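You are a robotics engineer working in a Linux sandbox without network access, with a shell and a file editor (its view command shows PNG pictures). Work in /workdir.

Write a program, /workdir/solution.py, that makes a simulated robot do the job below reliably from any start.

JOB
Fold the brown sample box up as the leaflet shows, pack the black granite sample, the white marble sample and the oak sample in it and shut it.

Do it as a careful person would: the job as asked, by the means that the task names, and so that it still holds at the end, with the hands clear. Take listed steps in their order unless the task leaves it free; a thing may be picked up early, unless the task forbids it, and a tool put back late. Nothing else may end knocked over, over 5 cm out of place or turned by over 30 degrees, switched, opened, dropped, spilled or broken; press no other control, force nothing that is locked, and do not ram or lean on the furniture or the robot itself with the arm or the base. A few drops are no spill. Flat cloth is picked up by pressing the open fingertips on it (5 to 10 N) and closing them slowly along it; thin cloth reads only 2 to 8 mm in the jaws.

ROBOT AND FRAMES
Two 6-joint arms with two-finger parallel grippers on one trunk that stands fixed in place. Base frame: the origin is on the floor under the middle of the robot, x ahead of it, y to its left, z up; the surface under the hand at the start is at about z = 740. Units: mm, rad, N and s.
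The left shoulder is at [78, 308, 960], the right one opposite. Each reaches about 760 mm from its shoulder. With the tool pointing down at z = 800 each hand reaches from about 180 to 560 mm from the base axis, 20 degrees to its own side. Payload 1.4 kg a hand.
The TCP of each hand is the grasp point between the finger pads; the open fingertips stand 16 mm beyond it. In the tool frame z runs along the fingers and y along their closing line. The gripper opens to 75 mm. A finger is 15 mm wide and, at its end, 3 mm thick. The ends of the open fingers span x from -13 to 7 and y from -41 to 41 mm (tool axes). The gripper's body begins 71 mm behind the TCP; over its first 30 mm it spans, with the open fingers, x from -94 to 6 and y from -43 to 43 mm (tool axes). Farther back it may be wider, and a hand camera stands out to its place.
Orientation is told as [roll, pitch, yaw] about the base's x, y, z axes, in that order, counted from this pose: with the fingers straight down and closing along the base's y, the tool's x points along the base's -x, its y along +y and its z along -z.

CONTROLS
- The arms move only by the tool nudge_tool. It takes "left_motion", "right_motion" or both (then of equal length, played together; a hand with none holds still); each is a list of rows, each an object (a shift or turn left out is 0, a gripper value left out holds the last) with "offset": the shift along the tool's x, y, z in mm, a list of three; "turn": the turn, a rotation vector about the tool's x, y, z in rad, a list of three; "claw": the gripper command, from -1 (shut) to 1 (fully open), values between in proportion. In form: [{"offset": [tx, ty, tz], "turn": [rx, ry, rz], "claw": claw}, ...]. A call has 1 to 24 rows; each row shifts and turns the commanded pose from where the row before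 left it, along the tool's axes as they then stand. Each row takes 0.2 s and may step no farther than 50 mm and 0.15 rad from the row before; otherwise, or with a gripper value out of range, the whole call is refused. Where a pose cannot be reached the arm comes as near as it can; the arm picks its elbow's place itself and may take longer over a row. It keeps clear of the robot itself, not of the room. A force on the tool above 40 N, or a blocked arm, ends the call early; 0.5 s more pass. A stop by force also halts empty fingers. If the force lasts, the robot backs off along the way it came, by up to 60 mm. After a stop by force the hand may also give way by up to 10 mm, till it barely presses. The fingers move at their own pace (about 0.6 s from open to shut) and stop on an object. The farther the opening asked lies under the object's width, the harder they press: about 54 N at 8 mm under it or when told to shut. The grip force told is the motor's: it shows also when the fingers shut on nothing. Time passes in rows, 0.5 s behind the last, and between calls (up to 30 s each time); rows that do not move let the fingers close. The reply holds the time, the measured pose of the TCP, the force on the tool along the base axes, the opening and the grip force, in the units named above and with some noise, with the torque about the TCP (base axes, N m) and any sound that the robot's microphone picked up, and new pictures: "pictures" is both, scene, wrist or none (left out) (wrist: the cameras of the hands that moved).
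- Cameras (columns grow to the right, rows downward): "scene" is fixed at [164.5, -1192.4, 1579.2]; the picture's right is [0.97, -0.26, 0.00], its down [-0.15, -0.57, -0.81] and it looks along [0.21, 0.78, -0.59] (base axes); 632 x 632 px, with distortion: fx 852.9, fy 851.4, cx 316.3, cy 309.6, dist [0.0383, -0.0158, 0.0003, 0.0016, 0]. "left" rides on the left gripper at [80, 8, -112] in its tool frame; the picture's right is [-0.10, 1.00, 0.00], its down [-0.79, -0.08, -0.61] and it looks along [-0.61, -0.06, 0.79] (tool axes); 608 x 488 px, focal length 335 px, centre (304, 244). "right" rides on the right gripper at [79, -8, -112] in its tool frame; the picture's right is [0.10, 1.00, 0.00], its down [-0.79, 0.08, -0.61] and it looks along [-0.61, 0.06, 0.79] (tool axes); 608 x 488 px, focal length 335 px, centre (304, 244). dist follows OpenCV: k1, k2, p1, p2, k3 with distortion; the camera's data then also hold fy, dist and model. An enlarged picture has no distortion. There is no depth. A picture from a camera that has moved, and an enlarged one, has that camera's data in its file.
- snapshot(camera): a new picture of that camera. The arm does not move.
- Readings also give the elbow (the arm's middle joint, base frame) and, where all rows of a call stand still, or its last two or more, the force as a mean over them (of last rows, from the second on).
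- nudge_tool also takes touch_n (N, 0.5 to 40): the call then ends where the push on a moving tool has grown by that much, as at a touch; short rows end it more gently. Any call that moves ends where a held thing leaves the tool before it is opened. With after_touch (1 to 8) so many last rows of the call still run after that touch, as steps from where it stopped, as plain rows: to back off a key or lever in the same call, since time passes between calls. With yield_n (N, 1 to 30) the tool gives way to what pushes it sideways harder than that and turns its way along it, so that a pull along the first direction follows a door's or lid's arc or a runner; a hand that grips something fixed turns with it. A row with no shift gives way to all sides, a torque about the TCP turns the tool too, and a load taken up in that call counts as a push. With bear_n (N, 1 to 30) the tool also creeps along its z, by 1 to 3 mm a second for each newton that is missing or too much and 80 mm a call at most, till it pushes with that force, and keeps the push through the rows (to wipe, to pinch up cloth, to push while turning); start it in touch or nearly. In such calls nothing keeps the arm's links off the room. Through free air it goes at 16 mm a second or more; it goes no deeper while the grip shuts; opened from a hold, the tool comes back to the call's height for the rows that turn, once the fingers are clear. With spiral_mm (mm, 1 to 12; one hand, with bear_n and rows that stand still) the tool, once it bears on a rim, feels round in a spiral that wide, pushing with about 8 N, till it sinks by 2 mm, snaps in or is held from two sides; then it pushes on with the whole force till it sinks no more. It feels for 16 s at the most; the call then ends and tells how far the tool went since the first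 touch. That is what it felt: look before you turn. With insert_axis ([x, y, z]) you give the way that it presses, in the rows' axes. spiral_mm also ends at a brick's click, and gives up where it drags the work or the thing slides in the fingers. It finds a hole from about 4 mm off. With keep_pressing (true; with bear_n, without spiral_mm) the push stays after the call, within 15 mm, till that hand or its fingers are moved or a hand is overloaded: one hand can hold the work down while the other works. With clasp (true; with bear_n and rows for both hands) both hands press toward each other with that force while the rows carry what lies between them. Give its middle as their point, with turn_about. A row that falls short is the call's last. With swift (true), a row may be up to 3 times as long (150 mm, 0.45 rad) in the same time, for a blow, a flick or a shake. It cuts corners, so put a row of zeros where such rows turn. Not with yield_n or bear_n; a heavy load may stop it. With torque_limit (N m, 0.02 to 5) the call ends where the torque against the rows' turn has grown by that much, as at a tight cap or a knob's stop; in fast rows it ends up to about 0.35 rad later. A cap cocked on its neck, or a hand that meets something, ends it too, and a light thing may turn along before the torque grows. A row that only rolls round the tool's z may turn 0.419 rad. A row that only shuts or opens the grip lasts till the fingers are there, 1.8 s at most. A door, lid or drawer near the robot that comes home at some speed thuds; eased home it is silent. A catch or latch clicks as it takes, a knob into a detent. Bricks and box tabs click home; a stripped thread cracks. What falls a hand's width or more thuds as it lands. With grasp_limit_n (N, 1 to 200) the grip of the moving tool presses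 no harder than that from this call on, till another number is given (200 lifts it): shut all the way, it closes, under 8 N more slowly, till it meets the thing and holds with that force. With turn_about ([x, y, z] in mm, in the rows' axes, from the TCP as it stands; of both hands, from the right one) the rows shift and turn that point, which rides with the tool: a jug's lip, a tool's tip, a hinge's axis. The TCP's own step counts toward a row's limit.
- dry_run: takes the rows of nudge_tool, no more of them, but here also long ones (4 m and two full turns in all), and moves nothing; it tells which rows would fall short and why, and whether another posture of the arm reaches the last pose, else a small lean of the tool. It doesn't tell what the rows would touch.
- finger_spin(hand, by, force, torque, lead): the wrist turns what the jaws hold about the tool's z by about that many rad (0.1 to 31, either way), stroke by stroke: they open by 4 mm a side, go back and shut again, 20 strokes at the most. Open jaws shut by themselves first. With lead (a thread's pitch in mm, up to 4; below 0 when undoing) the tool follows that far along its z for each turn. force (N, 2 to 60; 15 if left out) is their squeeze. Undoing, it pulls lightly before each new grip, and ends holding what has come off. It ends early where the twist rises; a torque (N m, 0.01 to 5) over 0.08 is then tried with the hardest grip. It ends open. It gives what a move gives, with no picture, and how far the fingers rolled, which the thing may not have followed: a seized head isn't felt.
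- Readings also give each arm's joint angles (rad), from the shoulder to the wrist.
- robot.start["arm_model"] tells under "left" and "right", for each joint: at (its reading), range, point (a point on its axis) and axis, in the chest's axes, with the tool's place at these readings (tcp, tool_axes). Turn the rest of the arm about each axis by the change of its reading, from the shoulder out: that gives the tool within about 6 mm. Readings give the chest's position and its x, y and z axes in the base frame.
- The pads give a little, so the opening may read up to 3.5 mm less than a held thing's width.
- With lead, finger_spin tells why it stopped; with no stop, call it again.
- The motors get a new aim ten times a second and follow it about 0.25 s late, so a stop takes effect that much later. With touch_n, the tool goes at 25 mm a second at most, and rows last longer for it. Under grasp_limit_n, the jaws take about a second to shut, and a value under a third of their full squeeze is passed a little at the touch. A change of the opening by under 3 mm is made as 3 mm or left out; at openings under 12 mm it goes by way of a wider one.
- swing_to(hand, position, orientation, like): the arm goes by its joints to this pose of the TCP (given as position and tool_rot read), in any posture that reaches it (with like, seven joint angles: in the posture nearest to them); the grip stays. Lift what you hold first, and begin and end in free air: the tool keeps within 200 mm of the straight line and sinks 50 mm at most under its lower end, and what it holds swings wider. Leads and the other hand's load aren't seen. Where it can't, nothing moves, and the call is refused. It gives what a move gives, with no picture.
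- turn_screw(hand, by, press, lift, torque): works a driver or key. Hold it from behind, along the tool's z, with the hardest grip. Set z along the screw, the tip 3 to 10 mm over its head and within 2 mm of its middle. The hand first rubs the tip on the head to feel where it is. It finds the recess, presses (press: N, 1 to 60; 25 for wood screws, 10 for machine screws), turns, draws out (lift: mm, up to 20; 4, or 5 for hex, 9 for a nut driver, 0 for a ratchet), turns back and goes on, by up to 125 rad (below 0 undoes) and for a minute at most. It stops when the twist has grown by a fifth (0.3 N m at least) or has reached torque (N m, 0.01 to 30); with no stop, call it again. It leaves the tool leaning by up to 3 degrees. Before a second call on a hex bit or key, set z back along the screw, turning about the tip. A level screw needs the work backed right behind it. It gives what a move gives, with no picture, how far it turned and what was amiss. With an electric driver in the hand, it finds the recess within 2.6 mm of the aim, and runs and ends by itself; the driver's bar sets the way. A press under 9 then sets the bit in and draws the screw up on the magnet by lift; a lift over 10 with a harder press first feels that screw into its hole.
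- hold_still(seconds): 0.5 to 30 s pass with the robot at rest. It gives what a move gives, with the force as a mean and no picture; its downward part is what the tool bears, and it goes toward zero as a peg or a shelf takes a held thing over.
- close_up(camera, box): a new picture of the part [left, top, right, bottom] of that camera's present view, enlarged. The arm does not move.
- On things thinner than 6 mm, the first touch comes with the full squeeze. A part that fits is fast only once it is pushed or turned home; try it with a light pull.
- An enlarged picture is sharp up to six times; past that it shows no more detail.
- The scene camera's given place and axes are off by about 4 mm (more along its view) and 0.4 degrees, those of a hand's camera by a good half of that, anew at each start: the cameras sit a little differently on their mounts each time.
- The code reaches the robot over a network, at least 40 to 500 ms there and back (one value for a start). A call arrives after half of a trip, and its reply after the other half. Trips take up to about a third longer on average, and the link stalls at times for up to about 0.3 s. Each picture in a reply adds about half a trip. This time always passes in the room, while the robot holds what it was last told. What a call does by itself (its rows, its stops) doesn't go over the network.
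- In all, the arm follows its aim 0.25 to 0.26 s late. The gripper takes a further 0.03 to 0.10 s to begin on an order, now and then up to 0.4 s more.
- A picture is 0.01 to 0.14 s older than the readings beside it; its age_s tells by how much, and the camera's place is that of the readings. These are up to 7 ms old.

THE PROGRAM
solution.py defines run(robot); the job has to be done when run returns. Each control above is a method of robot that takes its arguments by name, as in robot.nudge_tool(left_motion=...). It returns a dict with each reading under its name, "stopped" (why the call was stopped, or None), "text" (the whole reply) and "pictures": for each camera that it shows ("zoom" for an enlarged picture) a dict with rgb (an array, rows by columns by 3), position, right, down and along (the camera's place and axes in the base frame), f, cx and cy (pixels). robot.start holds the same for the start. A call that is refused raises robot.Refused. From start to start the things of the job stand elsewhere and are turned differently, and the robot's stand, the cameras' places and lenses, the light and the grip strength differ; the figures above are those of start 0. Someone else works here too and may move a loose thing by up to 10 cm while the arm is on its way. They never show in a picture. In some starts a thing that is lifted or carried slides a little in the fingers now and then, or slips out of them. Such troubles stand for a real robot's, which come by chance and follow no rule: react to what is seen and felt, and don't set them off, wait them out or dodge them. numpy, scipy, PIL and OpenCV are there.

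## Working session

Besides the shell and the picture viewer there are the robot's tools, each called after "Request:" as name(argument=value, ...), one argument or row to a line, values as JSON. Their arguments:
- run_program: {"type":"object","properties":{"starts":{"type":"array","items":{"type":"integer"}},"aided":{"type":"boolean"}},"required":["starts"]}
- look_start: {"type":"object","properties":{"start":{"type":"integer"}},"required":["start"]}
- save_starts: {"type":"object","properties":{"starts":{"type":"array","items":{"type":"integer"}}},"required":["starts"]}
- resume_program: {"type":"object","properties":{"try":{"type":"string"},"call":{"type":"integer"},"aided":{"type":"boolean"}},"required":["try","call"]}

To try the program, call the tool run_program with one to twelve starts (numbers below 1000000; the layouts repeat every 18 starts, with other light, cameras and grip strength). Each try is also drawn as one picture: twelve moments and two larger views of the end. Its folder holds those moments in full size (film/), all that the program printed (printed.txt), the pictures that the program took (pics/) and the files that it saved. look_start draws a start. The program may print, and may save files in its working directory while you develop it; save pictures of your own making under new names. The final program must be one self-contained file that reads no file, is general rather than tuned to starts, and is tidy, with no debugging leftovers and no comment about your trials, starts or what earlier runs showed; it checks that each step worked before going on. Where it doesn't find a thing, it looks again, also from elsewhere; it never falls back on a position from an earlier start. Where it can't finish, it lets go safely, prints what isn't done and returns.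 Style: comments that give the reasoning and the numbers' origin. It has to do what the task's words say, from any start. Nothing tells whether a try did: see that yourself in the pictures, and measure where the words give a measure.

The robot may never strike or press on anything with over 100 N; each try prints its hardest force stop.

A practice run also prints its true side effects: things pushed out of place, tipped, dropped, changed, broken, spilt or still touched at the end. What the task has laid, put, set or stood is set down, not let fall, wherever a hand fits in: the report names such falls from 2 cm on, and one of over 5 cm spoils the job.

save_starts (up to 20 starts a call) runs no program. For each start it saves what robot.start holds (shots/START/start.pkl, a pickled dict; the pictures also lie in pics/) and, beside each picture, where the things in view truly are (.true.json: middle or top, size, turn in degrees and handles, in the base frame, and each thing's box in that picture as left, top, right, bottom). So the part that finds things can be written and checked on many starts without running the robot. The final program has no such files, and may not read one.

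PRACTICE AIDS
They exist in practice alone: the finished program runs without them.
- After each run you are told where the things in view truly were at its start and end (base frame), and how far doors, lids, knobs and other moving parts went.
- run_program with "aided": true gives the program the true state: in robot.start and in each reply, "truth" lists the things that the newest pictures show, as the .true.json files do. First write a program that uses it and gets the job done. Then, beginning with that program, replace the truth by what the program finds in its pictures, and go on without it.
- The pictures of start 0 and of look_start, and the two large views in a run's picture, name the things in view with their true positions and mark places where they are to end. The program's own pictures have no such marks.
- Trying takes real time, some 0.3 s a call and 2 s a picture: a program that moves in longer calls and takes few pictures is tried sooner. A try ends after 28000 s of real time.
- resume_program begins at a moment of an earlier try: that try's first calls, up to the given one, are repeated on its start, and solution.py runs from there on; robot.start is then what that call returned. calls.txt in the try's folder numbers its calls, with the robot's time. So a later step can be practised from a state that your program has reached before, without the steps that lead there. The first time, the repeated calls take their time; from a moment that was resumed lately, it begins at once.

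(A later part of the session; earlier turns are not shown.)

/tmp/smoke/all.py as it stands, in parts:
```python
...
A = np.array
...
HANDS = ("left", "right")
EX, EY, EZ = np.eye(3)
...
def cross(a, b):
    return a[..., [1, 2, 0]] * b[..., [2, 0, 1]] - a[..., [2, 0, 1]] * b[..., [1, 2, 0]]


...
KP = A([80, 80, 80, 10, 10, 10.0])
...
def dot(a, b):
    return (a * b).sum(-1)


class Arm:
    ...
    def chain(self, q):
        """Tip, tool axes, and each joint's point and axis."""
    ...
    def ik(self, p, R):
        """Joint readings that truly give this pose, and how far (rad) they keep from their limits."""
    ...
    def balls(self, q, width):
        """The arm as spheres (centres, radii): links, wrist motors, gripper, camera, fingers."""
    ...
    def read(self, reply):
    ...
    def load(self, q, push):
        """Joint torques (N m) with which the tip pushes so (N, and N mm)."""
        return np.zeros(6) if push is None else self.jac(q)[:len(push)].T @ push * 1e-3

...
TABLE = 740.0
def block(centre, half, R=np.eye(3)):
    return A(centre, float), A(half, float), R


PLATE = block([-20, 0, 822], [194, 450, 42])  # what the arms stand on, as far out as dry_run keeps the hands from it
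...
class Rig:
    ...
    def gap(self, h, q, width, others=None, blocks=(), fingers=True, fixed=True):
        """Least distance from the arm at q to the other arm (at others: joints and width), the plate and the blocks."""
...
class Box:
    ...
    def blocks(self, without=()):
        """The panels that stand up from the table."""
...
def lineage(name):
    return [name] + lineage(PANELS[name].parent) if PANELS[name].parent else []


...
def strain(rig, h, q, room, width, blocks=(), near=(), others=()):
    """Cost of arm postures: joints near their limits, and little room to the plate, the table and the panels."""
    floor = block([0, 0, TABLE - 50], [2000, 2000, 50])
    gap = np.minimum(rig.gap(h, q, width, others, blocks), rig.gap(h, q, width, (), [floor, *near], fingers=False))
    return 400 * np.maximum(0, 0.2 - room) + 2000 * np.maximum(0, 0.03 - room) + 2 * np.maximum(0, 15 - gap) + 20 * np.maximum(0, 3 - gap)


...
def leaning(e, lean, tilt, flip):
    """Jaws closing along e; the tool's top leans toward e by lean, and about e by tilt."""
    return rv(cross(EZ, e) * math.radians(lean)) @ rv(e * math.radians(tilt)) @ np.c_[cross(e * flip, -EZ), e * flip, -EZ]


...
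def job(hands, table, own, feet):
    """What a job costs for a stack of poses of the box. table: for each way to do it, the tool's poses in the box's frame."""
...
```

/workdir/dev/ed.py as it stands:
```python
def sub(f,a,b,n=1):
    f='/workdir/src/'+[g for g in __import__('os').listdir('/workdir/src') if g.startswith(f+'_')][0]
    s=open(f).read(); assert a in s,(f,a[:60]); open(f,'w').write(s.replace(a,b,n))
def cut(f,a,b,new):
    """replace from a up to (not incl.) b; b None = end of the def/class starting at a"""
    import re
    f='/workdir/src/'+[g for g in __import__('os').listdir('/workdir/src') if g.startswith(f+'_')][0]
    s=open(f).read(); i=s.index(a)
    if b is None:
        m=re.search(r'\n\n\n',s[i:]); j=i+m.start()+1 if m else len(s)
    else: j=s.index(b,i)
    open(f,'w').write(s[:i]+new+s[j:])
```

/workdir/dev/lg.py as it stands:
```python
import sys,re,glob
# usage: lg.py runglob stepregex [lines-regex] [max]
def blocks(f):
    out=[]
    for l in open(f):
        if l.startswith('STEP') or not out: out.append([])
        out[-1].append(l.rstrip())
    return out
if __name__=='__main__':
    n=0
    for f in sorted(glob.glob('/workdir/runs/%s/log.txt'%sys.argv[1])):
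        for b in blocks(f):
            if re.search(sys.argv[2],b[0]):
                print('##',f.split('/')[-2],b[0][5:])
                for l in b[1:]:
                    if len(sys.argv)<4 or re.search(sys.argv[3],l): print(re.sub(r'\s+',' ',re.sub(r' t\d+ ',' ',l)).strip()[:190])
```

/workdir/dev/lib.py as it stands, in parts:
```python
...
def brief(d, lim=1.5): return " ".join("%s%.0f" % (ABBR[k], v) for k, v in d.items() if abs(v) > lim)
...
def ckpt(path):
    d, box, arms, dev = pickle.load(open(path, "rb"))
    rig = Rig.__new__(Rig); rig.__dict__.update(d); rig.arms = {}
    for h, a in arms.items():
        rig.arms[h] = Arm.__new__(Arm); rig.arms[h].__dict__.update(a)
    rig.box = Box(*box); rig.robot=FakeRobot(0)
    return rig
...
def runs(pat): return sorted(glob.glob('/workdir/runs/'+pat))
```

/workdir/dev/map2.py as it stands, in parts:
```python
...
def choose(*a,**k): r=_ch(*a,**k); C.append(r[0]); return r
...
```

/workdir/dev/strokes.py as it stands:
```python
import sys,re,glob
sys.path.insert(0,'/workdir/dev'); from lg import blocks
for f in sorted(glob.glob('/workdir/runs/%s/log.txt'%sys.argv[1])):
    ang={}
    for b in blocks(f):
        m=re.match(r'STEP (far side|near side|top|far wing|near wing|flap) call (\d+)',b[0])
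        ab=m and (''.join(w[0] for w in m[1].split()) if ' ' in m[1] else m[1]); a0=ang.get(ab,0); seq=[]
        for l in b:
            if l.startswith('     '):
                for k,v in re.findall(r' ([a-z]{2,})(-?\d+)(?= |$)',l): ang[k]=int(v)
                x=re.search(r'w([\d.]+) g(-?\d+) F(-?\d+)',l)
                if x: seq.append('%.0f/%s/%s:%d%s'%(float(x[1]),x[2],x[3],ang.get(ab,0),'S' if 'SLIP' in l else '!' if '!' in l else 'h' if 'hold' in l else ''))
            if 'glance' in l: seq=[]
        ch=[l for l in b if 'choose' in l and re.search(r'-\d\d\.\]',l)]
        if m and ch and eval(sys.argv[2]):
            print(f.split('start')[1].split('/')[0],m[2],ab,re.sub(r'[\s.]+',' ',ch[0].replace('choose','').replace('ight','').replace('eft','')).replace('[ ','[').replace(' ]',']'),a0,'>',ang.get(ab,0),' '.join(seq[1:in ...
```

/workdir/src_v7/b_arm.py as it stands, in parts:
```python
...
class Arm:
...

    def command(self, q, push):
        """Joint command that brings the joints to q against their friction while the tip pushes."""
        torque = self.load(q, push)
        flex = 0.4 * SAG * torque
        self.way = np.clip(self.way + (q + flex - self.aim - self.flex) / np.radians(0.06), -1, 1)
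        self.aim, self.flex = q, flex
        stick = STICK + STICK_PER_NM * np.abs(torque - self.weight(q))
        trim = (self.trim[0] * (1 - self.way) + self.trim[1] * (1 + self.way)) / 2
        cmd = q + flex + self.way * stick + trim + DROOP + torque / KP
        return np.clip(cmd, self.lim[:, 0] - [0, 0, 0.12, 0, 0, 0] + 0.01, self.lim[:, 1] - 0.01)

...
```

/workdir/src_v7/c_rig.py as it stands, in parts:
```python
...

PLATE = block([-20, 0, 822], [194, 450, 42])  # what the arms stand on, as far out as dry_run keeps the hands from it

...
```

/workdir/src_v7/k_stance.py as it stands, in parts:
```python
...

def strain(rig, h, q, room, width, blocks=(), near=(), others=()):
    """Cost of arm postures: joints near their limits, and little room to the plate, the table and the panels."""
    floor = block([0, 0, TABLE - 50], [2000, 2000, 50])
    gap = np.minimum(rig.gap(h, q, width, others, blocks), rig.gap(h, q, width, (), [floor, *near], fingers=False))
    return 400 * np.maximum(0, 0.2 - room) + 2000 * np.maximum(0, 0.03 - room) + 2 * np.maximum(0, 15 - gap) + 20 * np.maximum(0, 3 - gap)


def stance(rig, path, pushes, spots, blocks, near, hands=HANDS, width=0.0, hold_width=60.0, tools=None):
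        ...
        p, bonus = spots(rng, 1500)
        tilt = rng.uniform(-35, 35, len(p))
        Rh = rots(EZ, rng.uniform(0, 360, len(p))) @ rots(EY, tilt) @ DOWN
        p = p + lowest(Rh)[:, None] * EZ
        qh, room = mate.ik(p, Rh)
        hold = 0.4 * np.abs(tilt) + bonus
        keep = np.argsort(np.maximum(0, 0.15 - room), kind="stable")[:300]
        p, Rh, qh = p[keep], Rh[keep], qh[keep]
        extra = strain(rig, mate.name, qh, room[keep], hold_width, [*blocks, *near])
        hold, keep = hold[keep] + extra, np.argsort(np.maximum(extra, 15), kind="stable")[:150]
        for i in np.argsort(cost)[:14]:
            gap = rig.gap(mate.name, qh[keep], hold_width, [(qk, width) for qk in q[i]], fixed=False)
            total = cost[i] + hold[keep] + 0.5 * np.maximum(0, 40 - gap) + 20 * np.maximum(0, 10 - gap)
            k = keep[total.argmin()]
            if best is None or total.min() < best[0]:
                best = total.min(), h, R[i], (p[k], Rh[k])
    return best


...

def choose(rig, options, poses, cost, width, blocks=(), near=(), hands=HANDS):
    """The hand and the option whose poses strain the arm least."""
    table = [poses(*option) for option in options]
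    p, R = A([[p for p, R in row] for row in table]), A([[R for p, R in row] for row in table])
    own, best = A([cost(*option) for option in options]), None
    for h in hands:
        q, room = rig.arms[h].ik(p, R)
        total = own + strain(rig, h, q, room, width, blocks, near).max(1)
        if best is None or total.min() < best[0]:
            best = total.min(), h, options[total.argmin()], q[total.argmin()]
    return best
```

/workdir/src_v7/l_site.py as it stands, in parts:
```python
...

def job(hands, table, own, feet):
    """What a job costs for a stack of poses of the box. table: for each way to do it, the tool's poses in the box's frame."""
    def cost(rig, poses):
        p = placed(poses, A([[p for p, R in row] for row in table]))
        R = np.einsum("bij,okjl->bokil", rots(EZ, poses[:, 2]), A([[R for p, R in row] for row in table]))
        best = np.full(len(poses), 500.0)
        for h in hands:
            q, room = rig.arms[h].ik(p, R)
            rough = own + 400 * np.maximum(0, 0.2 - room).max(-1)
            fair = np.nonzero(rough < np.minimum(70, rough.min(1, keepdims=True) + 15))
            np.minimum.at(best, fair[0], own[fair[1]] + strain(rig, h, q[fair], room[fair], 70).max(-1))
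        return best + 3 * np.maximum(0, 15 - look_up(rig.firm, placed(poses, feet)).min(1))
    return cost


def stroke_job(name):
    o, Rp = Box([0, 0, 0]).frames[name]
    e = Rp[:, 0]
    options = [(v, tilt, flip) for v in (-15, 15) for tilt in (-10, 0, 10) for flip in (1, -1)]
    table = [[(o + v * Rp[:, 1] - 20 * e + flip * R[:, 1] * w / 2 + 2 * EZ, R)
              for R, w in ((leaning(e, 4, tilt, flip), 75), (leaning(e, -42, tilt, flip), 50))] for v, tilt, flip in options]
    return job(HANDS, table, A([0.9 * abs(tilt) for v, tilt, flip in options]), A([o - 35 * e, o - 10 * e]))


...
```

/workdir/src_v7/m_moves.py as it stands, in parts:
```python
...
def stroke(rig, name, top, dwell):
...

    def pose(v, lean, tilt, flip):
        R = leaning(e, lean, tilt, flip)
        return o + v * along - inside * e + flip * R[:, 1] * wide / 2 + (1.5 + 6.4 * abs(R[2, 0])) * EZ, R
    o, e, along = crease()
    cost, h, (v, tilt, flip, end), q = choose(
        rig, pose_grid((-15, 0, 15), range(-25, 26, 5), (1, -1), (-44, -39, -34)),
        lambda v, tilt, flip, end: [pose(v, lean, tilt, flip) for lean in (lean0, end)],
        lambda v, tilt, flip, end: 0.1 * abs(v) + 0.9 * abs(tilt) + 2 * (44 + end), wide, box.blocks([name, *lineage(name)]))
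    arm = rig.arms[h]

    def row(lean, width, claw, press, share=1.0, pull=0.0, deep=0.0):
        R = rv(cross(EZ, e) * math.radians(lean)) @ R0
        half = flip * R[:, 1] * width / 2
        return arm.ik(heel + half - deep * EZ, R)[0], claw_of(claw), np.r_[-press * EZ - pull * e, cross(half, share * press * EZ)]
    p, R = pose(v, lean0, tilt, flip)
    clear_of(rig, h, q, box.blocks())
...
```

```bash
cd /workdir && grep -n -E '^ +(275|276|294|295) t' runs/068_start27/log.txt runs/068_start28/log.txt | cut -c1-260; sed -n '275,276p' runs/068_start27/calls.txt | cut -c1-600; python3 dev/lg.py 068_start27 'STEP near wing call (516|539|570)' | cut -c1-220; python3 dev/lg.py 068_start19 'STEP near front ear call 301' | cut -c1-220
```

```text
runs/068_start27/log.txt:221:     275 t500  l(130,130,9.7) e(55,91,-14) w0.0 g44 F1  ! stopped in row 7 (left hand): the force on the tool passed its limit at 40 N (the readings are from after the 
runs/068_start27/log.txt:223:     276 t501  l(129,131,9.6) e(-2,1,-0) w20.1 g0 F-1 
runs/068_start27/log.txt:239:     294 t526  r(-22,-217,2.6) e(-5,1,4) w59.7 g0 F9 
runs/068_start27/log.txt:240:     295 t527  r(-22,-218,2.4) e(0,-1,1) w59.7 g0 F12 
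runs/068_start28/log.txt:217:     275 t507  r(5,-202,1.7) e(-2,0,2) w60.0 g0 F4 
runs/068_start28/log.txt:218:     276 t509  r(5,-202,1.2) e(1,-1,1) w60.0 g0 F13 
runs/068_start28/log.txt:234:     294 t542  l(79,124,82.1) e(-0,3,-2) w0.0 g37 F-2  box(-6,0,0)^0
275 500.1 s nudge_tool
276 501.4 s nudge_tool
## 068_start27 near wing call 516 t919
site [315.6 -63. 7.3] [295.6 -63. 14.8] [15, 0] [0, 17, 0]
choose left 0 ('far side', 30, 0, -1)
518 r(-87,-308,160.6) e(-1,1,1) w73.3 g0 F1
520 l(92,35,75.9) e(0,4,-1) w39.9 g0 F-1
glance l [ 0.5 -1. -0.2] 0.99
522 l(92,34,18.6) e(0,4,-3) w39.9 g0 F1
523 l(93,33,18.2) e(1,2,-3) w2.7 g14 F3
524 l(68,47,19.4) e(1,1,-2) w2.7 g15 F-1 box(-21,3,8)^0
525 l(67,47,19.3) e(0,1,-2) w39.5 g0 F-2 box(-21,3,8)^0
526 l(68,44,72.2) e(2,-1,-3) w39.5 g0 F-4 box(-21,3,8)^0
529 l(-32,4,91.2) e(-6,-2,-2) w74.5 g0 F0 box(-21,3,8)^0
532 l(5,63,182.1) e(2,3,4) w74.5 g0 F-2 box(-21,3,8)^0
535 r(-78,-130,194.6) e(-0,-1,1) w73.3 g0 F2 box(-21,3,8)^0
538 l(-63,55,224.4) e(0,1,1) w74.5 g0 F3 box(-21,3,8)^0
look 539 lllrl [0.99, 0.74, 0.98, 0.91, 1.0] [296.9 -63.5 14.3] | err [ 1.7 0.2 -0.6] nbe3 cpu2.2
## 068_start27 near wing call 539 t951
choose right 0 [ 0. 0. -1. -44.]
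541 r(-101,-205,74.2) e(0,-0,1) w61.2 g0 F-0
glance r [-1.9 0.1 0.3] 0.99
543 r(-102,-206,8.3) e(-0,-1,-0) w61.2 g0 F2
544 r(-104,-204,1.2) e(-2,1,4) w61.2 g0 F11
545 r(-102,-205,-0.3) e(2,-1,-0) w50.2 g10 F24
546 r(-80,-206,4.4) e(14,-1,-12) w9.1 g0 F17
547 r(-110,-205,1.5) e(-2,-0,2) w61.9 g0 F4
548 r(-105,-206,75.1) e(3,-1,0) w61.9 g0 F-4
551 l(-74,-48,109.8) e(2,0,-3) w74.5 g0 F-1
look 552 rl [0.99, 0.98] [294.5 -66.2 14.1] nw-2 | err [ 1.3 -1.6 0.2] nbe3 cpu0.5
## 068_start27 near wing call 570 t1006
choose right 0 [ 0. 0. -1. -44.]
572 r(-103,-203,72.7) e(-2,2,-1) w61.9 g0 F3 box(-4,1,1)^0
glance r [-3.8 0.2 0.3] 0.99
574 r(-102,-205,9.0) e(-1,-0,0) w61.9 g0 F4
575 r(-103,-204,1.3) e(-2,1,4) w61.6 g0 F13
576 r(-100,-205,0.8) e(3,-1,1) w50.5 g14 F17 ! right hand out of reach, approached as far as the arm can: row 3 (row 3: the arm would meet the robot's body;
FAILED Failed('the move was cut short') ['do_step', 'stroke', 'play']
577 r(-110,-205,0.9) e(-9,0,1) w70.3 g0 F17
578 r(-122,-201,62.0) e(-21,4,-13) w70.3 g0 F-2
581 swing
583 l(8,-33,134.5) e(-2,-2,-3) w74.5 g0 F-2
look 584 lrl [0.97, 0.98, 0.95] [294.5 -68.7 12.7] nw0 | err [ 4.3 -1.1 -0.2] nbe3 cpu1.0
## 068_start19 near front ear call 301 t560
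stance left 28
303 r(16,-211,73.3) e(1,0,0) w60.1 g0 F-0
! dry left hand would fall short: row 13 (row 13: the arm would meet the robot's body; short by 4.0 mm and 0.017 rad; no clear posture reaches the last pose
! dry left hand would fall short: row 13 (row 13: the arm would meet the robot's body; short by 4.0 mm and 0.017 rad; no clear posture reaches the last pose
! dry left hand would fall short: row 13 (row 13: the arm would meet the robot's body; short by 4.0 mm and 0.017 rad; no clear posture reaches the last pose
! dry left hand would fall short: row 13 (row 13: the arm would meet the robot's body; short by 4.0 mm and 0.0 rad; no clear posture reaches the last pose f
! dry left hand would fall short: row 14 (row 14: the arm would meet the robot's body; short by 4.0 mm and 0.035 rad; no clear posture reaches the last pose
! dry left hand would fall short: row 13 (row 13: the arm would meet the robot's body; short by 4.0 mm and 0.0 rad; no clear posture reaches the last pose f
! dry left hand would fall short: row 14 (row 14: the arm would meet the robot's body; short by 3.0 mm and 0.017 rad; no clear posture reaches the last pose
! dry left hand would fall short: row 14 (row 14: the arm would meet the robot's body; short by 4.0 mm and 0.0 rad; no clear posture reaches the last pose f
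! dry left hand would fall short: row 13 (row 13: the arm would meet the robot's body; short by 5.0 mm and 0.017 rad; no clear posture reaches the last pose
! dry left hand would fall short: row 16 (row 16: the arm would meet the robot's body; short by 9.0 mm and 0.035 rad; no clear posture reaches the last pose
! dry left hand would fall short: row 16 (row 16: the arm would meet the robot's body; short by 5.0 mm and 0.035 rad; no clear posture reaches the last pose
! dry left hand would fall short: row 17 (row 17: the arm would meet the robot's body; short by 8.0 mm and 0.017 rad; no clear posture reaches the last pose
! dry left hand would fall short: row 14 (row 14: the arm would meet the robot's body; short by 30.0 mm and 0.017 rad; no clear posture reaches the last pos
FAILED Failed('no free way for the left arm') ['do_step', 'fold_ear', 'reach', 'move_to', 'travel']
320 l(-70,21,115.2) e(-3,0,-4) w75.0 g0 F-1
look 321 lrl [0.97, 0.99, 0.95] [359.6 -57. 5.2] nfe0 | err [1.9 0.4 0.3] fs-3 ns-3 cpu0.9
```

```bash
cd /workdir && cat src/h_track.py; sed -n 1,60p src/f_survey.py
```

```text
# ---------------------------------------------------------------- keeping track of the box
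SLACK = np.r_[1.5, 1.5, 1.5, np.radians([0.4, 0.4, 0.4])]
OWN_SLACK = np.r_[0.3, 0.3, 1.5, np.radians([0.3, 0.3, 0.1])]


def spread_of(loose, pose=(10, 10, 3)):
    return np.r_[pose, [(loose[name][1] - loose[name][0]) / 4 if name in loose else 1.0 for name in NAMES]]


def agreement(views, box, panels):
    """How well the pictures show these panels' edges, and how much brown the whole box covers (25 pixels count as an edge point)."""
    score = 0
    for view in views:
        shape = np.zeros_like(view.open)
        for origin, axes, panel in zip(box.origins, box.axes, PANELS.values()):
            cv2.fillConvexPoly(shape, view.project(origin + panel.outline @ axes[:, :2].T).astype(np.int32), 1)
        score += Edges(view, box, panels).support().sum() + cv2.mean(view.card, shape)[0] * cv2.countNonZero(shape) / 25
    return score


def outline_share(view, box):
    """The share of the box's outline against the table that a picture shows where it should be."""
    e = Edges(view, box)
    hits = e.support()[e.seen & ~e.backed] > 0
    return (hits.sum() + 4) / (len(hits) + 5)


def fit_box(views, box, loose, reach):
    """The box as the pictures show it, if it has slid by up to reach and its loose creases {name: (from, to)} have moved."""
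    for view in views:
        view.p, view.R = view.home
    known = ~MOVES_WITH[:, [NAMES.index(name) for name in loose if np.ptp(loose[name]) > 30]].any(1)
    step = max(6, reach / 8)
    shifts, turns = np.arange(-reach, reach + 1, step), np.linspace(-1, 1, 2 * int(reach / step) + 1) * reach / 3
    pose = search(outline_parts(views, box, known), box.pose + pose_grid(shifts, shifts, turns), step, 150)[0]
    box = refine(views, Box(pose, box.angles), spread_of({}), [SLACK] * len(views), (6, 4, 3), known)[0]
    for name in [*loose, *(loose if len(loose) > 1 else ())]:
        options = [box.folded({name: angle}) for angle in np.arange(loose[name][0], loose[name][1] + 1, 3.0)]
        box = max(options, key=lambda b: agreement(views, b, MOVES_WITH[:, NAMES.index(name)]))
    return refine(views, box, spread_of(loose), [SLACK] * len(views), (4, 3, 2.5, 2.5))[0]


def information(camera, box):
    """What a picture tells of the box's pose and creases, given that the camera's own place is a little uncertain."""
    e = Edges(camera, box)
    J, K = (part / (2.5 * e.noise()[:, None]) for part in e.slopes())
    return J.T @ J - J.T @ K @ np.linalg.solve(K.T @ K + np.diag(SLACK ** -2), K.T @ J)


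def doubt(H, loose):
    """How many times over the box is less well known than is needed: 1.5 mm, 0.6 degrees, and 1.5 degrees at a crease."""
    sigma = np.sqrt(np.diag(np.linalg.inv(H + np.diag(spread_of(loose) ** -2))))
    return np.log(np.maximum(1, sigma / np.r_[1.5, 1.5, 0.6, [1.5] * len(NAMES)])).sum()


def best_view(rig, box, views, loose):
    """A picture (in a list) from where it adds most to the others, for the least travel."""
    H = sum(information(view, box) for view in views)
    target = np.mean([box.o] + [box.on(name, PANELS[name].length / 2) for name in loose], axis=0)
    blocks = [part for end in (0, 1) for part in box.folded({name: loose[name][end] for name in loose}).blocks()] + box.blocks()
    options = []
    for h, arm in rig.arms.items():
        q = viewpoints(rig, h, target, (230, 400), blocks, 55)
        way = (np.abs(q - arm.aim) * PACE).max(1) + 500 * (rig.gap(h, q, 75, fixed=False) < 20)
        for k in np.argsort(way * rig.rng.uniform(0.3, 1, len(q)))[:25]:
            camera = Camera(rig, h, q[k])
            alike = any(np.linalg.norm(camera.p - view.p) < 100 for view in views)
            options.append((doubt(H + information(camera, box), loose) + way[k] / 1500 + alike, h, q[k]))
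    for cost, h, q in sorted(options, key=lambda option: option[0])[:6]:
        for view in look_from(rig, h, [q], blocks):
            return [view]
    return []


def look(rig, expected, loose, hands=(), reach=24):
    """Find out how the box stands after a move that should have left it as expected."""
    box, views = expected, [View(rig, h) for h in hands]
    for attempt in range(4):
        views += best_view(rig, box, views, loose)
        if len(views) > 1:
            for span in (reach, 120):
                box = fit_box(views, expected, loose, span)
                shares = [outline_share(view, box) for view in views]
                if min(shares) > 0.7:
                    break
            if min(shares) > 0.7 and doubt(sum(information(view, box) for view in views), loose) < 0.7 * len(loose):
                break
    rig.box = Box(box.pose, expected.angles | {name: box.angles[name] for name in loose})
    return rig.box


def glance(rig, h):
    """A last look from the hand that hovers over its work: it finds the box as that hand's own fingers will meet it."""
    view = View(rig, h)
    box = refine([view], rig.box, spread_of({}, (2, 2, 0.5)), [OWN_SLACK], (5, 3, 2.5))[0]
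    if outline_share(view, box) < 0.6 and not rig.rechecked:
        before = rig.box.pose
        rig.rechecked = np.linalg.norm((look(rig, rig.box, {}, [h], 120).pose - before) * [1, 1, 3]) < 6
        raise Moved
    rig.rechecked = False
    rig.box = Box(box.pose, rig.box.angles)
    return rig.box


# ---------------------------------------------------------------- the first look round
def rest_pose(rig, h):
    arm = rig.arms[h]
    return arm.ik(A([270, 380 * arm.side, 900.0]), Rz(20 * arm.side) @ DOWN)[0]


def park(rig, h, blocks):
    withdraw(rig, h)
    rig.travel(h, rest_pose(rig, h), blocks=blocks, rest=0)


def move_to(rig, h, q, claw, blocks, rest=1, stay=False):
    """Take an arm to a posture; the other arm makes room first if it is in the way, unless it is to stay."""
    withdraw(rig, h)
    if not stay and rig.gap(h, np.linspace(rig.arms[h].aim, q, 9)[2:], 75, fixed=False).min() < 15:
        if np.abs(rig.arms[other(h)].aim - rest_pose(rig, other(h))).max() > 0.1:
            park(rig, other(h), blocks)
    rig.travel(h, q, claw, blocks, rest)


def look_from(rig, h, postures, blocks=()):
    """A picture (in a list) from the first of these postures to which there is a way."""
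    for q in postures:
        try:
            move_to(rig, h, q, 1.0, blocks, rest=2)
        except Failed:
            continue
        return [View(rig, h)]
    return []


def high_views(rig, h, blocks=()):
    arm, views = rig.arms[h], []
    for inward, pitch in ((0, 0), (45, 0), (40, 28), (0, 28)):
        turn = Rz(-arm.side * inward - 8 * (h == "right"))
        q, room = arm.ik(arm.base + turn @ [255 + pitch, 0, 0] + np.arange(30, -60, -5)[:, None] * EZ, turn @ Ry(-pitch) @ DOWN)
        views += look_from(rig, h, [q[np.argmax(room > 0.05)]], blocks)
    return views


def close_views(rig, h, box, taken):
    """Pictures of the blank from postures that differ as much as they can from one another."""
    views = []
    beyond = [block([footprint(box)[:, 0].max() + 510, 0, TABLE], [500, 2000, 270])]
    for y in (60, -40, -200, 60, -120, 0):
        q = viewpoints(rig, h, box.at(0, y), (230, 340), beyond)
        if len(q):
            apart = np.linalg.norm((q[:, None] - A([view.q for view in taken + views])) * [1, 1, 1, 1, 1.5, 0.6], axis=2).min(1)
            views += look_from(rig, h, q[np.argsort(-apart)[len(q) // 10:][:3]], beyond)
    return views


def colour_cast(views):
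    """The table's warmth and green in one camera: it makes the lower of two peaks as far apart as table and card."""
    warmth, green = np.hstack([A([v.warmth, v.green])[:, (v.open > 0) & (v.light > 90)] for v in views])
    count = cv2.GaussianBlur(np.histogram(warmth, 200, (-0.5, 1.5))[0].astype(float), (1, 0), 0, sigmaY=3)[:, 0]
    apart = round(100 * CARD_OVER_TABLE)
    table = (count[:-apart] * count[apart:]).argmax() / 100 - 0.495
```

```bash
cd /workdir && python3 dev/lg.py 068_start28 'STEP far front ear call 288' | cut -c1-200 | sed -n 6,14p; grep -c . runs/068_start*/log.txt; grep -h ' ! ' runs/068_start*/log.txt | grep -v dry | sed -E 's/.*! //' | cut -c1-90 | sort | uniq -c; cat > dev/t2.py <<'E'
exec(open('/workdir/dev/lib.py').read())
rows=[]
for f in runs('068*/c*.pkl'):
    rig=ckpt(f)
    for h,a in rig.arms.items(): rows.append((a.q[2]-.24,np.linalg.norm(a.force)))
rows=A(rows)
for lo in (.2,.4,.6,.8,1.0,1.3,1.6,2):
    m=(rows[:,0]>=lo)&(rows[:,0]<lo+.2)
    if m.any(): print(lo,m.sum(),rows[m,1].mean().round(1),rows[m,1].max().round(1))
# replay planning of the failed ear
class Halt(Exception): pass
def reach(rig,goals,blocks):
    for h,(p,R,c) in goals.items():
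        for dz in (0,-50):
            q,room=rig.arms[h].ik(p+dz*EZ,R); print(h,p,np.degrees(q),round(room,2), 'tilt',round(math.degrees(math.acos(-R[2,2]))),'gap',rig.gap(h,q,60,()).round())
    raise Halt
for f,fn,args in (('068_start27/c0266',fold_ear,['far front ear']),('068_start28/c0288',fold_ear,['far front ear']),('068_start19/c0301',fold_ear,['near front ear']),('068_start27/c0570',stroke,['near wing',158,8])):
    rig=ckpt('/workdir/runs/'+f+'.pkl'); print(f,rig.box.pose,brief(rig.box.angles))
    clear_of=lambda *a: None
    try: fn(rig,*args)
    except Halt: pass
E
OMP_NUM_THREADS=1 python3 dev/t2.py; ls dev | tr '\n' ' '
```

```text
293 swing box(-6,0,0)^0
294 l(79,124,82.1) e(-0,3,-2) w0.0 g37 F-2 box(-6,0,0)^0
glance l [-2.3 2.1 0.4] 0.96
296 r(-22,-181,9.1) e(-1,1,-1) w60.0 g0 F2 box(-4,-1,-0)^0
297 r(-21,-181,2.3) e(0,0,3) w60.0 g0 F6 box(-4,-1,-0)^0
298 r(-21,-181,1.7) e(0,-0,1) w60.0 g0 F12 box(-4,-1,-0)^0
299 l(81,45,31.5) e(-4,7,4) w0.0 g37 F2 ffe148 box(-4,-1,-0)^0
300 l(88,41,27.1) e(2,2,0) w0.0 g37 F1 ffe159 box(-4,-1,-0)^0
301 l(71,113,30.9) e(-3,4,-4) w0.0 g37 F-2 ffe92 box(-4,-1,-0)^0
runs/068_start19/log.txt:368
runs/068_start21/log.txt:558
runs/068_start27/log.txt:573
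runs/068_start28/log.txt:455
runs/068_start34/log.txt:382
runs/068_start35/log.txt:381
      2 heard: click, click
      6 right hand out of reach, approached as far as the arm can: row 3 (row 3: the arm would mee
      1 stopped in row 11 (left hand): the force on the tool passed its limit at 40 N (the reading
      1 stopped in row 2 (left hand): the force on the tool passed its limit at 44 N (the readings
      1 stopped in row 2 (left hand): the force on the tool passed its limit at 49 N (the readings
      1 stopped in row 2 (left hand): the force on the tool passed its limit at 67 N (the readings
      1 stopped in row 4 (left hand): the force on the tool passed its limit at 40 N (the readings
      1 stopped in row 7 (left hand): the force on the tool passed its limit at 40 N (the readings
0.2 2 8.8 11.2
0.4 6 10.4 13.7
0.6 15 8.1 12.0
0.8 24 6.2 10.5
1.0 32 5.5 10.1
1.3 28 4.6 9.6
1.6 34 4.1 7.8
2 10 3.8 5.6
068_start27/c0266 [ 352.4 -125.   -11.2] fs76 fbe81 ns74 nbe87
right [ 305.2 -330.5  813. ] [ -0.5  12.2 127.   37.9  89.  -40.6] 0.84 tilt 0 gap 93.0
right [ 305.2 -330.5  813. ] [ -0.5  20.3 131.2  25.7  89.  -40.7] 0.76 tilt 0 gap 62.0
left [514.7 -22.9 800.3] [ 35.9  66.8  36.9  61.7 106.   74.2] 0.19 tilt 19 gap 64.0
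left [514.7 -22.9 800.3] [ 35.9  69.1  43.8  52.5 106.   74.2] 0.31 tilt 19 gap 42.0
068_start28/c0288 [ 381.7 -159.    -4.8] fs55 ffe64 fbe85 ns72 nbe89
right [ 343.9 -335.8  813. ] [  2.   18.  119.3  39.7  88.3 -60.1] 0.84 tilt 0 gap 132.0
right [ 343.9 -335.8  813. ] [  2.   25.4 123.1  28.5  88.3 -60.1] 0.9 tilt 0 gap 118.0
left [470.6 -44.5 824.6] [35.5 46.3 74.  42.6 95.5 98.1] 0.35 tilt 18 gap 154.0
left [470.6 -44.5 824.6] [35.6 50.7 78.1 34.1 95.5 98.2] 0.35 tilt 18 gap 132.0
068_start19/c0301 [359.8 -57.9   5.5] fs81 ffe89 fbe84 ns74 nbe86
right [ 394.3 -266.3  813. ] [  1.1  28.7 104.3  48.5  88.4  45.8] 0.69 tilt 0 gap 155.0
right [ 394.3 -266.3  813. ] [  1.1  34.8 107.9  38.8  88.4  45.8] 0.86 tilt 0 gap 138.0
left [205.3  59.5 798.6] [ 36.4  27.1 120.4  53.9  69.6  99.3] 0.33 tilt 26 gap 4.0
left [205.3  59.5 798.6] [ 36.5  35.6 122.1  43.6  69.5  99.4] 0.32 tilt 26 gap 7.0
068_start27/c0570 [295.6 -66.7  12.7] front89 top88 inner92 fs89 ffe90 fbe81 fw89 ns89 nfe90 nbe87
right [ 242.  -288.9  813.6] [-10.1  -7.9 147.9  35.   88.4  67.2] 0.47 tilt 3 gap 21.0
right [ 242.  -288.9  813.6] [-10.3   3.5 153.6  18.   88.4  67.1] 0.37 tilt 3 gap 17.0
a.png an1.py an2.py an3.py b.png body.pkl c1.py cal.pkl e.py e1.py e_pry.py e_survey.py ed.py f1.py g1.py g2.py g3.py g4.py guard_pairs.pkl k1.py k2.py k3.py lg.py lib.py lib0.py map2.py p1.py p2.py pnp.py r2.py rect.png rect.py s1.py s2.py s3.py s4.py scenes0.png scenes1.png scenes2.png smoke.py strokes.py t1.py t2.py t3.py 
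```

```bash
cd /workdir && cat > dev/t2.py <<'E'
exec(open('/workdir/dev/lib.py').read())
rig=ckpt('/workdir/runs/068_start27/c0570.pkl'); arm=rig.arms['right']; box=rig.box
o,Rp=box.frames['near wing']; e=Rp[:,0]
def parts(q,w):
    C,r=arm.balls(q,w)
    sh=np.maximum(np.abs(C[13:]-arm.base+35*EZ)-45*EZ,0); a=np.sqrt(dot(sh,sh))-r[13:]-75
    d=np.maximum(np.abs(C[6:]-PLATE[0])-PLATE[1],0); b=np.sqrt(dot(d,d))-r[6:]
    return 'sh %.0f #%d plate %.0f #%d %s'%(a.min(),a.argmin()+13,b.min(),b.argmin()+6,C[b.argmin()+6])
for flip in (1,-1):
  for lean in (2.7,-44):
    R=leaning(e,lean,0,flip); p=o-16*e+flip*R[:,1]*30+2*EZ
    q=arm.ik(p,R)[0]; c=q+arm.load(q,-20*EZ)/KP
    print(flip,lean,np.degrees(c-q),parts(q,60),'|',parts(c,60))
g=pickle.load(open('/workdir/runs/066_start32/guard.pkl','rb')); print(type(g),len(g),str(g[0])[:400])
E
OMP_NUM_THREADS=1 python3 dev/t2.py; cat dev/g4.py | head -40
```

```text
1 2.7 [ 0.   2.5  2.   2.1 -4.7  0.4] sh 65 #16 plate -1 #38 [ 183.2 -215.1  816.6] | sh 45 #22 plate -14 #36 [ 165.  -260.5  795.4]
1 -44 [  0.    2.5  -0.2 -19.9  -2.9  -3.4] sh 113 #33 plate 53 #32 [ 231.2 -290.6  790.3] | sh 178 #36 plate 107 #38 [ 290.6 -186.1  794.2]
-1 2.7 [ 0.   2.5  1.8  0.6  5.2 -0.5] sh 68 #27 plate 18 #42 [ 204.6 -304.   804.8] | sh 52 #27 plate -6 #42 [ 180.9 -311.1  797.1]
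-1 -44 [  0.    2.6  -0.2 -20.2   1.5   3.4] sh 114 #40 plate 53 #39 [ 231.4 -291.3  790.3] | sh 185 #42 plate 122 #41 [ 305.4 -300.2  749. ]
<class 'list'> 900 ({'left': array([[-0.4,  0. ,  2.1,  1.1,  1.6, -0. ],
       [ 0. ,  0.1,  2.1,  0.8,  1.6, -0.3],
       [ 0.4,  0.2,  2.1,  0.5,  1.6, -0.5],
       [ 0.8,  0.4,  2.1,  0.2,  1.7, -0.7],
       [ 0.8,  0.4,  2.1,  0.2,  1.7, -0.7],
       [ 0.8,  0.4,  2.1,  0.2,  1.7, -0.8],
       [ 0.8,  0.4,  2.1,  0.2,  1.7, -0.8],
       [ 0.9,  0.4,  2.1,  0.2,  1.7, -0.8],
       [ 0.9,  0.4,  2.1,  0.1
exec(open('/workdir/dev/lib.py').read())
from collections import Counter
data=pickle.load(open('/workdir/runs/066_start32/guard.pkl','rb'))
rig=Rig(FakeRobot(32))
names=['up']*6+['fore']*7+['w0','w1','w2']+['g']*3+['rail']*9+['cam']*4+['fin']*14
def parse(t):
    m=re.findall(r'\(row (\d+): ([^;)]*)',t)
    return min((int(a),b) for a,b in m) if m else (None,'ok')
if __name__=='__main__':
    print(Counter((len(w),parse(t)[1]) for w,t in data))
    for why in ('body','itself'):
        G=[]
        for w,t in data[:450]:
            k,r=parse(t); h=list(w)[0]
            if why in r and k>4: G.append((rig.gap(h,w[h][k],75,()),h,w[h][k]))
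        if not G: continue
        G.sort(key=lambda g:-g[0]); print(why,len(G),np.percentile([g[0] for g in G],[0,10,50,75,90,100]))
        for g,h,q in G[:24:2]:
            C,r=rig.arms[h].balls(q,75); k=13+(C[13:,0]-r[13:]).argmin(); print(round(float(g)),h[0],np.degrees(q).round(),names[k],C[k].round())
    G=[]
    for w,t in data[450:]:
        k,r=parse(t)
        if 'other' in r:
            C,r=rig.arms['left'].balls(w['left'][k],75); Co,ro=rig.arms['right'].balls(w['right'][k],75); d=np.linalg.norm(C[:,None]-Co,axis=2)-r[:,None]-ro
            i,j=np.unravel_index(d.argmin(),d.shape); G.append((round(d.min()-20),k,names[i],names[j]))
    G.sort(reverse=True); print(len(G),np.percentile([g[0] for g in G],[0,10,50,75,90,100]),G[:25])
```

```bash
cd /workdir && python3 dev/strokes.py '068*' 'a0>=9' 7 | sed -E 's/ [67][0-9]\/0\/-?[0-9]+:[0-9]+$//; s/ [67][0-9]\/0\/-?[0-9]+:[0-9]+$//' | cut -c1-125
```

```text
19 87 fs  r 0 [0 0 1 -44] 11 > 25 75/0/4:11 64/6/14:12 42/5/20:57 75/0/8:25
19 100 fs  r 0 [0 0 1 -44] 25 > 78 75/0/4:25 64/5/14:26 30/0/18:109 10/0/16:131 10/0/16:131h
19 115 fs  r 0 [0 0 1 -44] 78 > 84 60/0/5:78 37/6/15:88 17/5/16:137 15/5/16:140h
19 170 ns  r 6 [0 -5 1 -44] 23 > 79 74/0/7:23 64/6/15:23 13/0/14:129 11/2/14:133h
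19 212 ns  r 6 [15 -5 1 -44] 76 > 82 64/0/5:76 34/10/16:89 17/5/17:138 17/4/17:138h
21 99 fs  l 6 [15 -5 1 -44] 24 > 72 75/0/4:24 64/4/14:25 29/0/18:108 10/0/14:123 10/0/15:123h
21 116 fs  l 1 [0 0 1 -44] 72 > 81 65/0/3:72 25/4/12:88 12/4/16:136 12/3/18:136h
21 160 ns  r 10 [15 -10 1 -44] 17 > 37 75/0/5:17 62/8/17:17 46/5/18:75 75/0/3:37
21 173 ns  r 10 [15 -10 1 -44] 37 > 80 75/0/7:37 54/4/18:48 9/6/15:135 9/5/14:135h
21 449 fw  r 0 [0 0 1 -44] 19 > 78 75/0/3:19 64/7/14:22 24/0/14:119 14/0/19:132 14/0/18:132h
21 464 fw  r 0 [0 0 1 -44] 78 > 88 61/0/4:78 39/4/15:88 15/0/24:155 17/0/24:151h
21 491 nw  r 12 [15 0 -1 -39] 14 > 41 74/0/8:14 65/11/21:14 45/4/18:82 75/0/2:41
21 504 nw  r 12 [15 0 -1 -39] 41 > 95 75/0/8:41 44/6/18:69 11/17/17:159 10/6/15:160h
27 91 fs  r 0 [0 0 -1 -44] 10 > 21 69/0/5:10 58/14/23:10 43/16/21:56 69/0/6:21
27 104 fs  r 0 [0 0 -1 -44] 21 > 40 75/0/4:21 62/7/12:22 43/4/18:82 75/0/5:40
27 117 fs  r 0 [0 0 -1 -44] 40 > 82 75/0/4:40 40/4/15:70 13/6/15:135 6/1/2:131S 8/7/17:136 7/7/16:136h
27 159 ns  r 4 [-15 0 1 -44] 10 > 26 70/0/8:10 57/11/21:10 42/10/20:59 70/0/4:26
27 172 ns  r 2 [-15 0 1 -44] 26 > 71 74/0/6:26 64/6/16:26 38/1/16:97 11/0/16:121 11/0/16:121h
27 187 ns  r 0 [0 0 1 -44] 71 > 81 65/0/5:71 32/8/16:88 17/4/18:136 14/5/17:136h
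27 213 fs  r 0 [0 0 -1 -44] 79 > 82 61/0/2:79 32/11/13:89 15/4/18:137 15/5/16:137h
27 351 top  r 21 [15 -5 1 -44] 12 > 18 74/0/4:12 62/10/22:12 46/13/18:45 75/0/9:18
27 467 fw  r 1 [0 0 -1 -44] 19 > 55 75/0/4:19 64/6/12:19 32/0/16:105 75/0/8:55
27 501 fw  r 0 [0 0 1 -44] 55 > 90 75/0/6:55 43/3/14:75 16/0/19:152 16/0/19:152h
28 84 fs  r 0 [0 0 1 -44] 15 > 23 75/0/3:15 62/7/14:15 42/21/23:58 74/0/5:23
28 97 fs  r 0 [0 0 1 -44] 23 > 39 75/0/2:23 61/4/13:25 40/4/18:78 74/0/5:39
28 110 fs  r 0 [0 0 1 -44] 39 > 41 75/0/3:39 24/4/15:81 75/0/3:41
28 122 fs  r 0 [0 0 1 -44] 41 > 80 75/0/4:41 43/3/14:60 7/5/18:134 7/5/18:134h
28 136 fs  r 0 [0 0 1 -44] 80 > 82 61/0/4:80 36/10/13:89 18/4/21:137 16/4/18:137h
28 177 ns  r 4 [0 -5 1 -44] 22 > 41 75/0/7:22 64/6/16:22 42/6/14:81 75/0/7:41
28 192 ns  r 7 [15 -5 1 -44] 41 > 80 75/0/9:41 39/4/16:69 11/5/14:135 11/5/14:135h
34 134 fs  r 0 [0 0 1 -44] 23 > 44 75/0/4:23 65/5/14:23 44/5/21:88 75/0/6:44
34 147 fs  r 0 [0 0 1 -44] 44 > 80 75/0/3:44 41/5/15:72 15/6/18:137 7/1/0:129S 6/5/14:136 6/6/14:136h
34 164 fs  r 0 [0 0 1 -44] 80 > 83 60/0/4:80 34/6/14:89 18/4/19:138 16/6/16:139h
34 196 ns  l 14 [0 15 -1 -44] 22 > 77 75/0/5:22 64/6/17:22 33/0/16:107 11/0/16:130 11/0/17:130h
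34 213 ns  l 14 [0 15 -1 -44] 77 > 82 61/0/4:77 35/8/16:88 19/4/18:138 17/4/17:138h
35 135 fs  r 4 [0 5 1 -44] 11 > 30 75/0/5:11 67/6/14:11 46/5/17:61 75/0/5:30
35 148 fs  r 0 [0 0 1 -44] 30 > 79 75/0/3:30 62/7/15:32 25/0/17:117 11/0/16:134 11/0/14:134h
35 163 fs  r 0 [0 0 1 -44] 79 > 83 61/0/4:79 36/18/14:91 19/4/18:137 17/6/14:139h
35 204 ns  l 14 [0 15 -1 -44] 23 > 48 75/0/6:23 64/8/18:23 40/5/18:96 75/0/4:48
35 217 ns  l 14 [0 15 -1 -44] 48 > 82 75/0/5:48 43/3/15:70 17/5/17:136 6/1/2:133S 7/6/16:137 7/7/16:137h
```

```bash
cd /workdir && cp -r src src_v8 && cat > dev/t1.py <<'E'
exec(open('/workdir/dev/ed.py').read())
sub('b','''    def command(self, q, push):''','''    def pressing(self, q, force):
        """The joint command with which the tip presses down so hard at q: it is what the robot checks for collisions."""
        p, R, P, W = self.chain(q)
        return q - force * 1e-3 * cross(W, p[..., None, :] - P)[..., 2] / KP

    def command(self, q, push):''')
cut('k','def strain(',None,'''def strain(rig, h, q, room, width, blocks=(), near=(), press=0):
    """Cost of arm postures: joints near their limits, a nearly straight elbow, and little room to the body, the table and the panels."""
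    floor = block([0, 0, TABLE - 50], [2000, 2000, 50])
    gap = np.minimum(rig.gap(h, q, width, (), blocks), rig.gap(h, q, width, (), [floor, *near], fingers=False))
    if press:
        gap = np.minimum(gap, rig.gap(h, rig.arms[h].pressing(q, press), width, ()) + 5)
    return (400 * np.maximum(0, 0.2 - room) + 2000 * np.maximum(0, 0.03 - room) + 70 * np.maximum(0, 1 - q[..., 2])
            + 2 * np.maximum(0, 15 - gap) + 20 * np.maximum(0, 3 - gap))
''')
sub('c','PLATE = block([-20, 0, 822], [194, 450, 42])','PLATE = block([-20, 0, 822], [199, 450, 42])')
sub('k','''        extra = strain(rig, mate.name, qh, room[keep], hold_width, [*blocks, *near])
''','''        extra = strain(rig, mate.name, qh, room[keep], hold_width, [*blocks, *near], 16)
''')
sub('k','''            gap = rig.gap(mate.name, qh[keep], hold_width, [(qk, width) for qk in q[i]], fixed=False)
''','''            gap = rig.gap(mate.name, A([qh[keep], mate.pressing(qh[keep], 16)]), hold_width, [(qk, width) for qk in q[i]], fixed=False).min(0)
''')
sub('k','def choose(rig, options, poses, cost, width, blocks=(), near=(), hands=HANDS):','def choose(rig, options, poses, cost, width, blocks=(), near=(), hands=HANDS, press=0):')
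sub('k','strain(rig, h, q, room, width, blocks, near).max(1)\n        if best','strain(rig, h, q, room, width, blocks, near, press).max(1)\n        if best')
sub('l','def job(hands, table, own, feet):','def job(hands, table, own, feet, press=0):')
sub('l','strain(rig, h, q[fair], room[fair], 70)','strain(rig, h, q[fair], room[fair], 70, press=press)')
sub('l','A([o - 35 * e, o - 10 * e]))','A([o - 35 * e, o - 10 * e]), 20)')
sub('m','wide, box.blocks([name, *lineage(name)]))','wide, box.blocks([name, *lineage(name)]), press=20)')
E
python3 dev/t1.py; cat dev/map2.py; cat dev/smoke.py
```

```text
exec(open('/workdir/dev/lib.py').read())
class Got(Exception): pass
C=[]
_st,_ch=stance,choose
def stance(*a,**k): r=_st(*a,**k); C.append(r[0]); return r
def choose(*a,**k): r=_ch(*a,**k); C.append(r[0]); return r
def reach(*a,**k): raise Got
def clear_of(*a): pass
rig=Rig(FakeRobot(0))
def cost(pose,ang,f,*a):
    rig.box=Box(pose,ang); C.clear()
    try: f(rig,*a)
    except Got: return min(99,sum(C))
sides=dict.fromkeys(SIDES,80); ears=sides|dict.fromkeys(EARS,85); lat=ears|LATCHED|dict.fromkeys(WINGS,88)
part=int(sys.argv[1])
ops={'ears':lambda p:max(cost(p,sides,fold_ear,e) for e in EARS)} if part==0 else {'roll':lambda p:cost(p,ears|{'top':8,'inner':8},roll_front),'raise':lambda p:cost(p,lat|{'flap':35},raise_lid),'shut':lambda p:cost(p,lat|{'flap':50,'back':40},shut_lid)}
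for name,f in ops.items():
    print(name,'rows x 310..430; groups y -150,-75,0,75; theta -30..30')
    for x in (310,350,390,430):
        print(x,' | '.join(' '.join('%2d'%f([x,y,t]) for t in (-30,-15,0,15,30)) for y in (-150,-75,0,75)))
# kinematic smoke test: perfect tracking, drawn pictures, every move does what is expected
UPTO='x'
exec(open('/workdir/dev/lib.py').read())
os.system('rm -f /tmp/smoke/log.txt /tmp/smoke/*.pkl')
n=int(sys.argv[1]); T=start_truth(n); b=T['brown sample box']
W=dict(box=Box([*b['centre'][:2],b['yaw']%360-180]))
S={k:A([*t['centre'],t['yaw']]) for k in SAMPLES for m,t in T.items() if m.startswith(k)}
S0=S['white'][:3].copy()
def render(rig,h):
    c=Camera(rig,h,rig.arms[h].q+rig.arms[h].lag); im=np.full((*c.open.shape,3),(120,128,120),np.uint8); box=W['box']
    def poly(P,col,edge=False):
        uv=cv2.convexHull(((c.project(P)-.5)*8).astype(np.int32)); cv2.fillConvexPoly(im,uv,col,cv2.LINE_AA,3)
        if edge: cv2.polylines(im,[uv],True,(120,90,60),1,cv2.LINE_AA,3)
    t=T.get('sample board',dict(yaw=S['white'][3],centre=S0-16*EZ)); poly(pose_grid((-50,50),(-130,130),(-6,6))@Rz(t['yaw']).T+t['centre'],(200,165,120))
    for name in sorted(PANELS,key=lambda m:box.on(m,PANELS[m].length/2)[2]): poly(A([box.on(name,*p) for p in PANELS[name].outline]),(200,158,110),abs(box.angles[name])>5)
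    for k,col in zip(SAMPLES,((30,30,30),(220,215,220),(200,135,75))):
        if box.angles['lid']<60: poly(pose_grid((-30,30),(-25,25),(-10,10))@Rz(S[k][3]).T+S[k][:3],col)
    return im
def _call(self,name,**kw):
    for a in self.arms.values(): a.q=a.aim.copy(); a.width=max((a.claw+1)*37.5,W.get('held',0))
    if any(a.push is not None and a.push[2]<-24 for a in self.arms.values()): self.clicked=True
    return dict(stopped=None,text='t:',pictures={kw['camera']:dict(rgb=render(self,kw['camera']))} if name=='snapshot' else {},t=Dev.t+.8+.2*max([len(v) for k,v in kw.items() if 'motion' in k and name!='dry_run']+[0]))
@wrap('look')
def _(old,rig,expected,*a,**k):
    W['box']=expected; return old(rig,expected,*a,**k)
@wrap('pack')
def _(old,rig,kind):
    W['held']=49.5
    try: return old(rig,kind)
    finally: W['held']=0
@wrap('withdraw')
def _(old,rig,h,*a):
    p=rig.arms[h].tip()
    if W.get('held') and np.linalg.norm(p-W['box'].o)<70 and p[2]<760:
        k=[k for k in SAMPLES if S[k][2]>760][0]; S[k]=A([*p[:2],753,W['box'].pose[2]])
    return old(rig,h,*a)
dev_run(FakeRobot(n))
```

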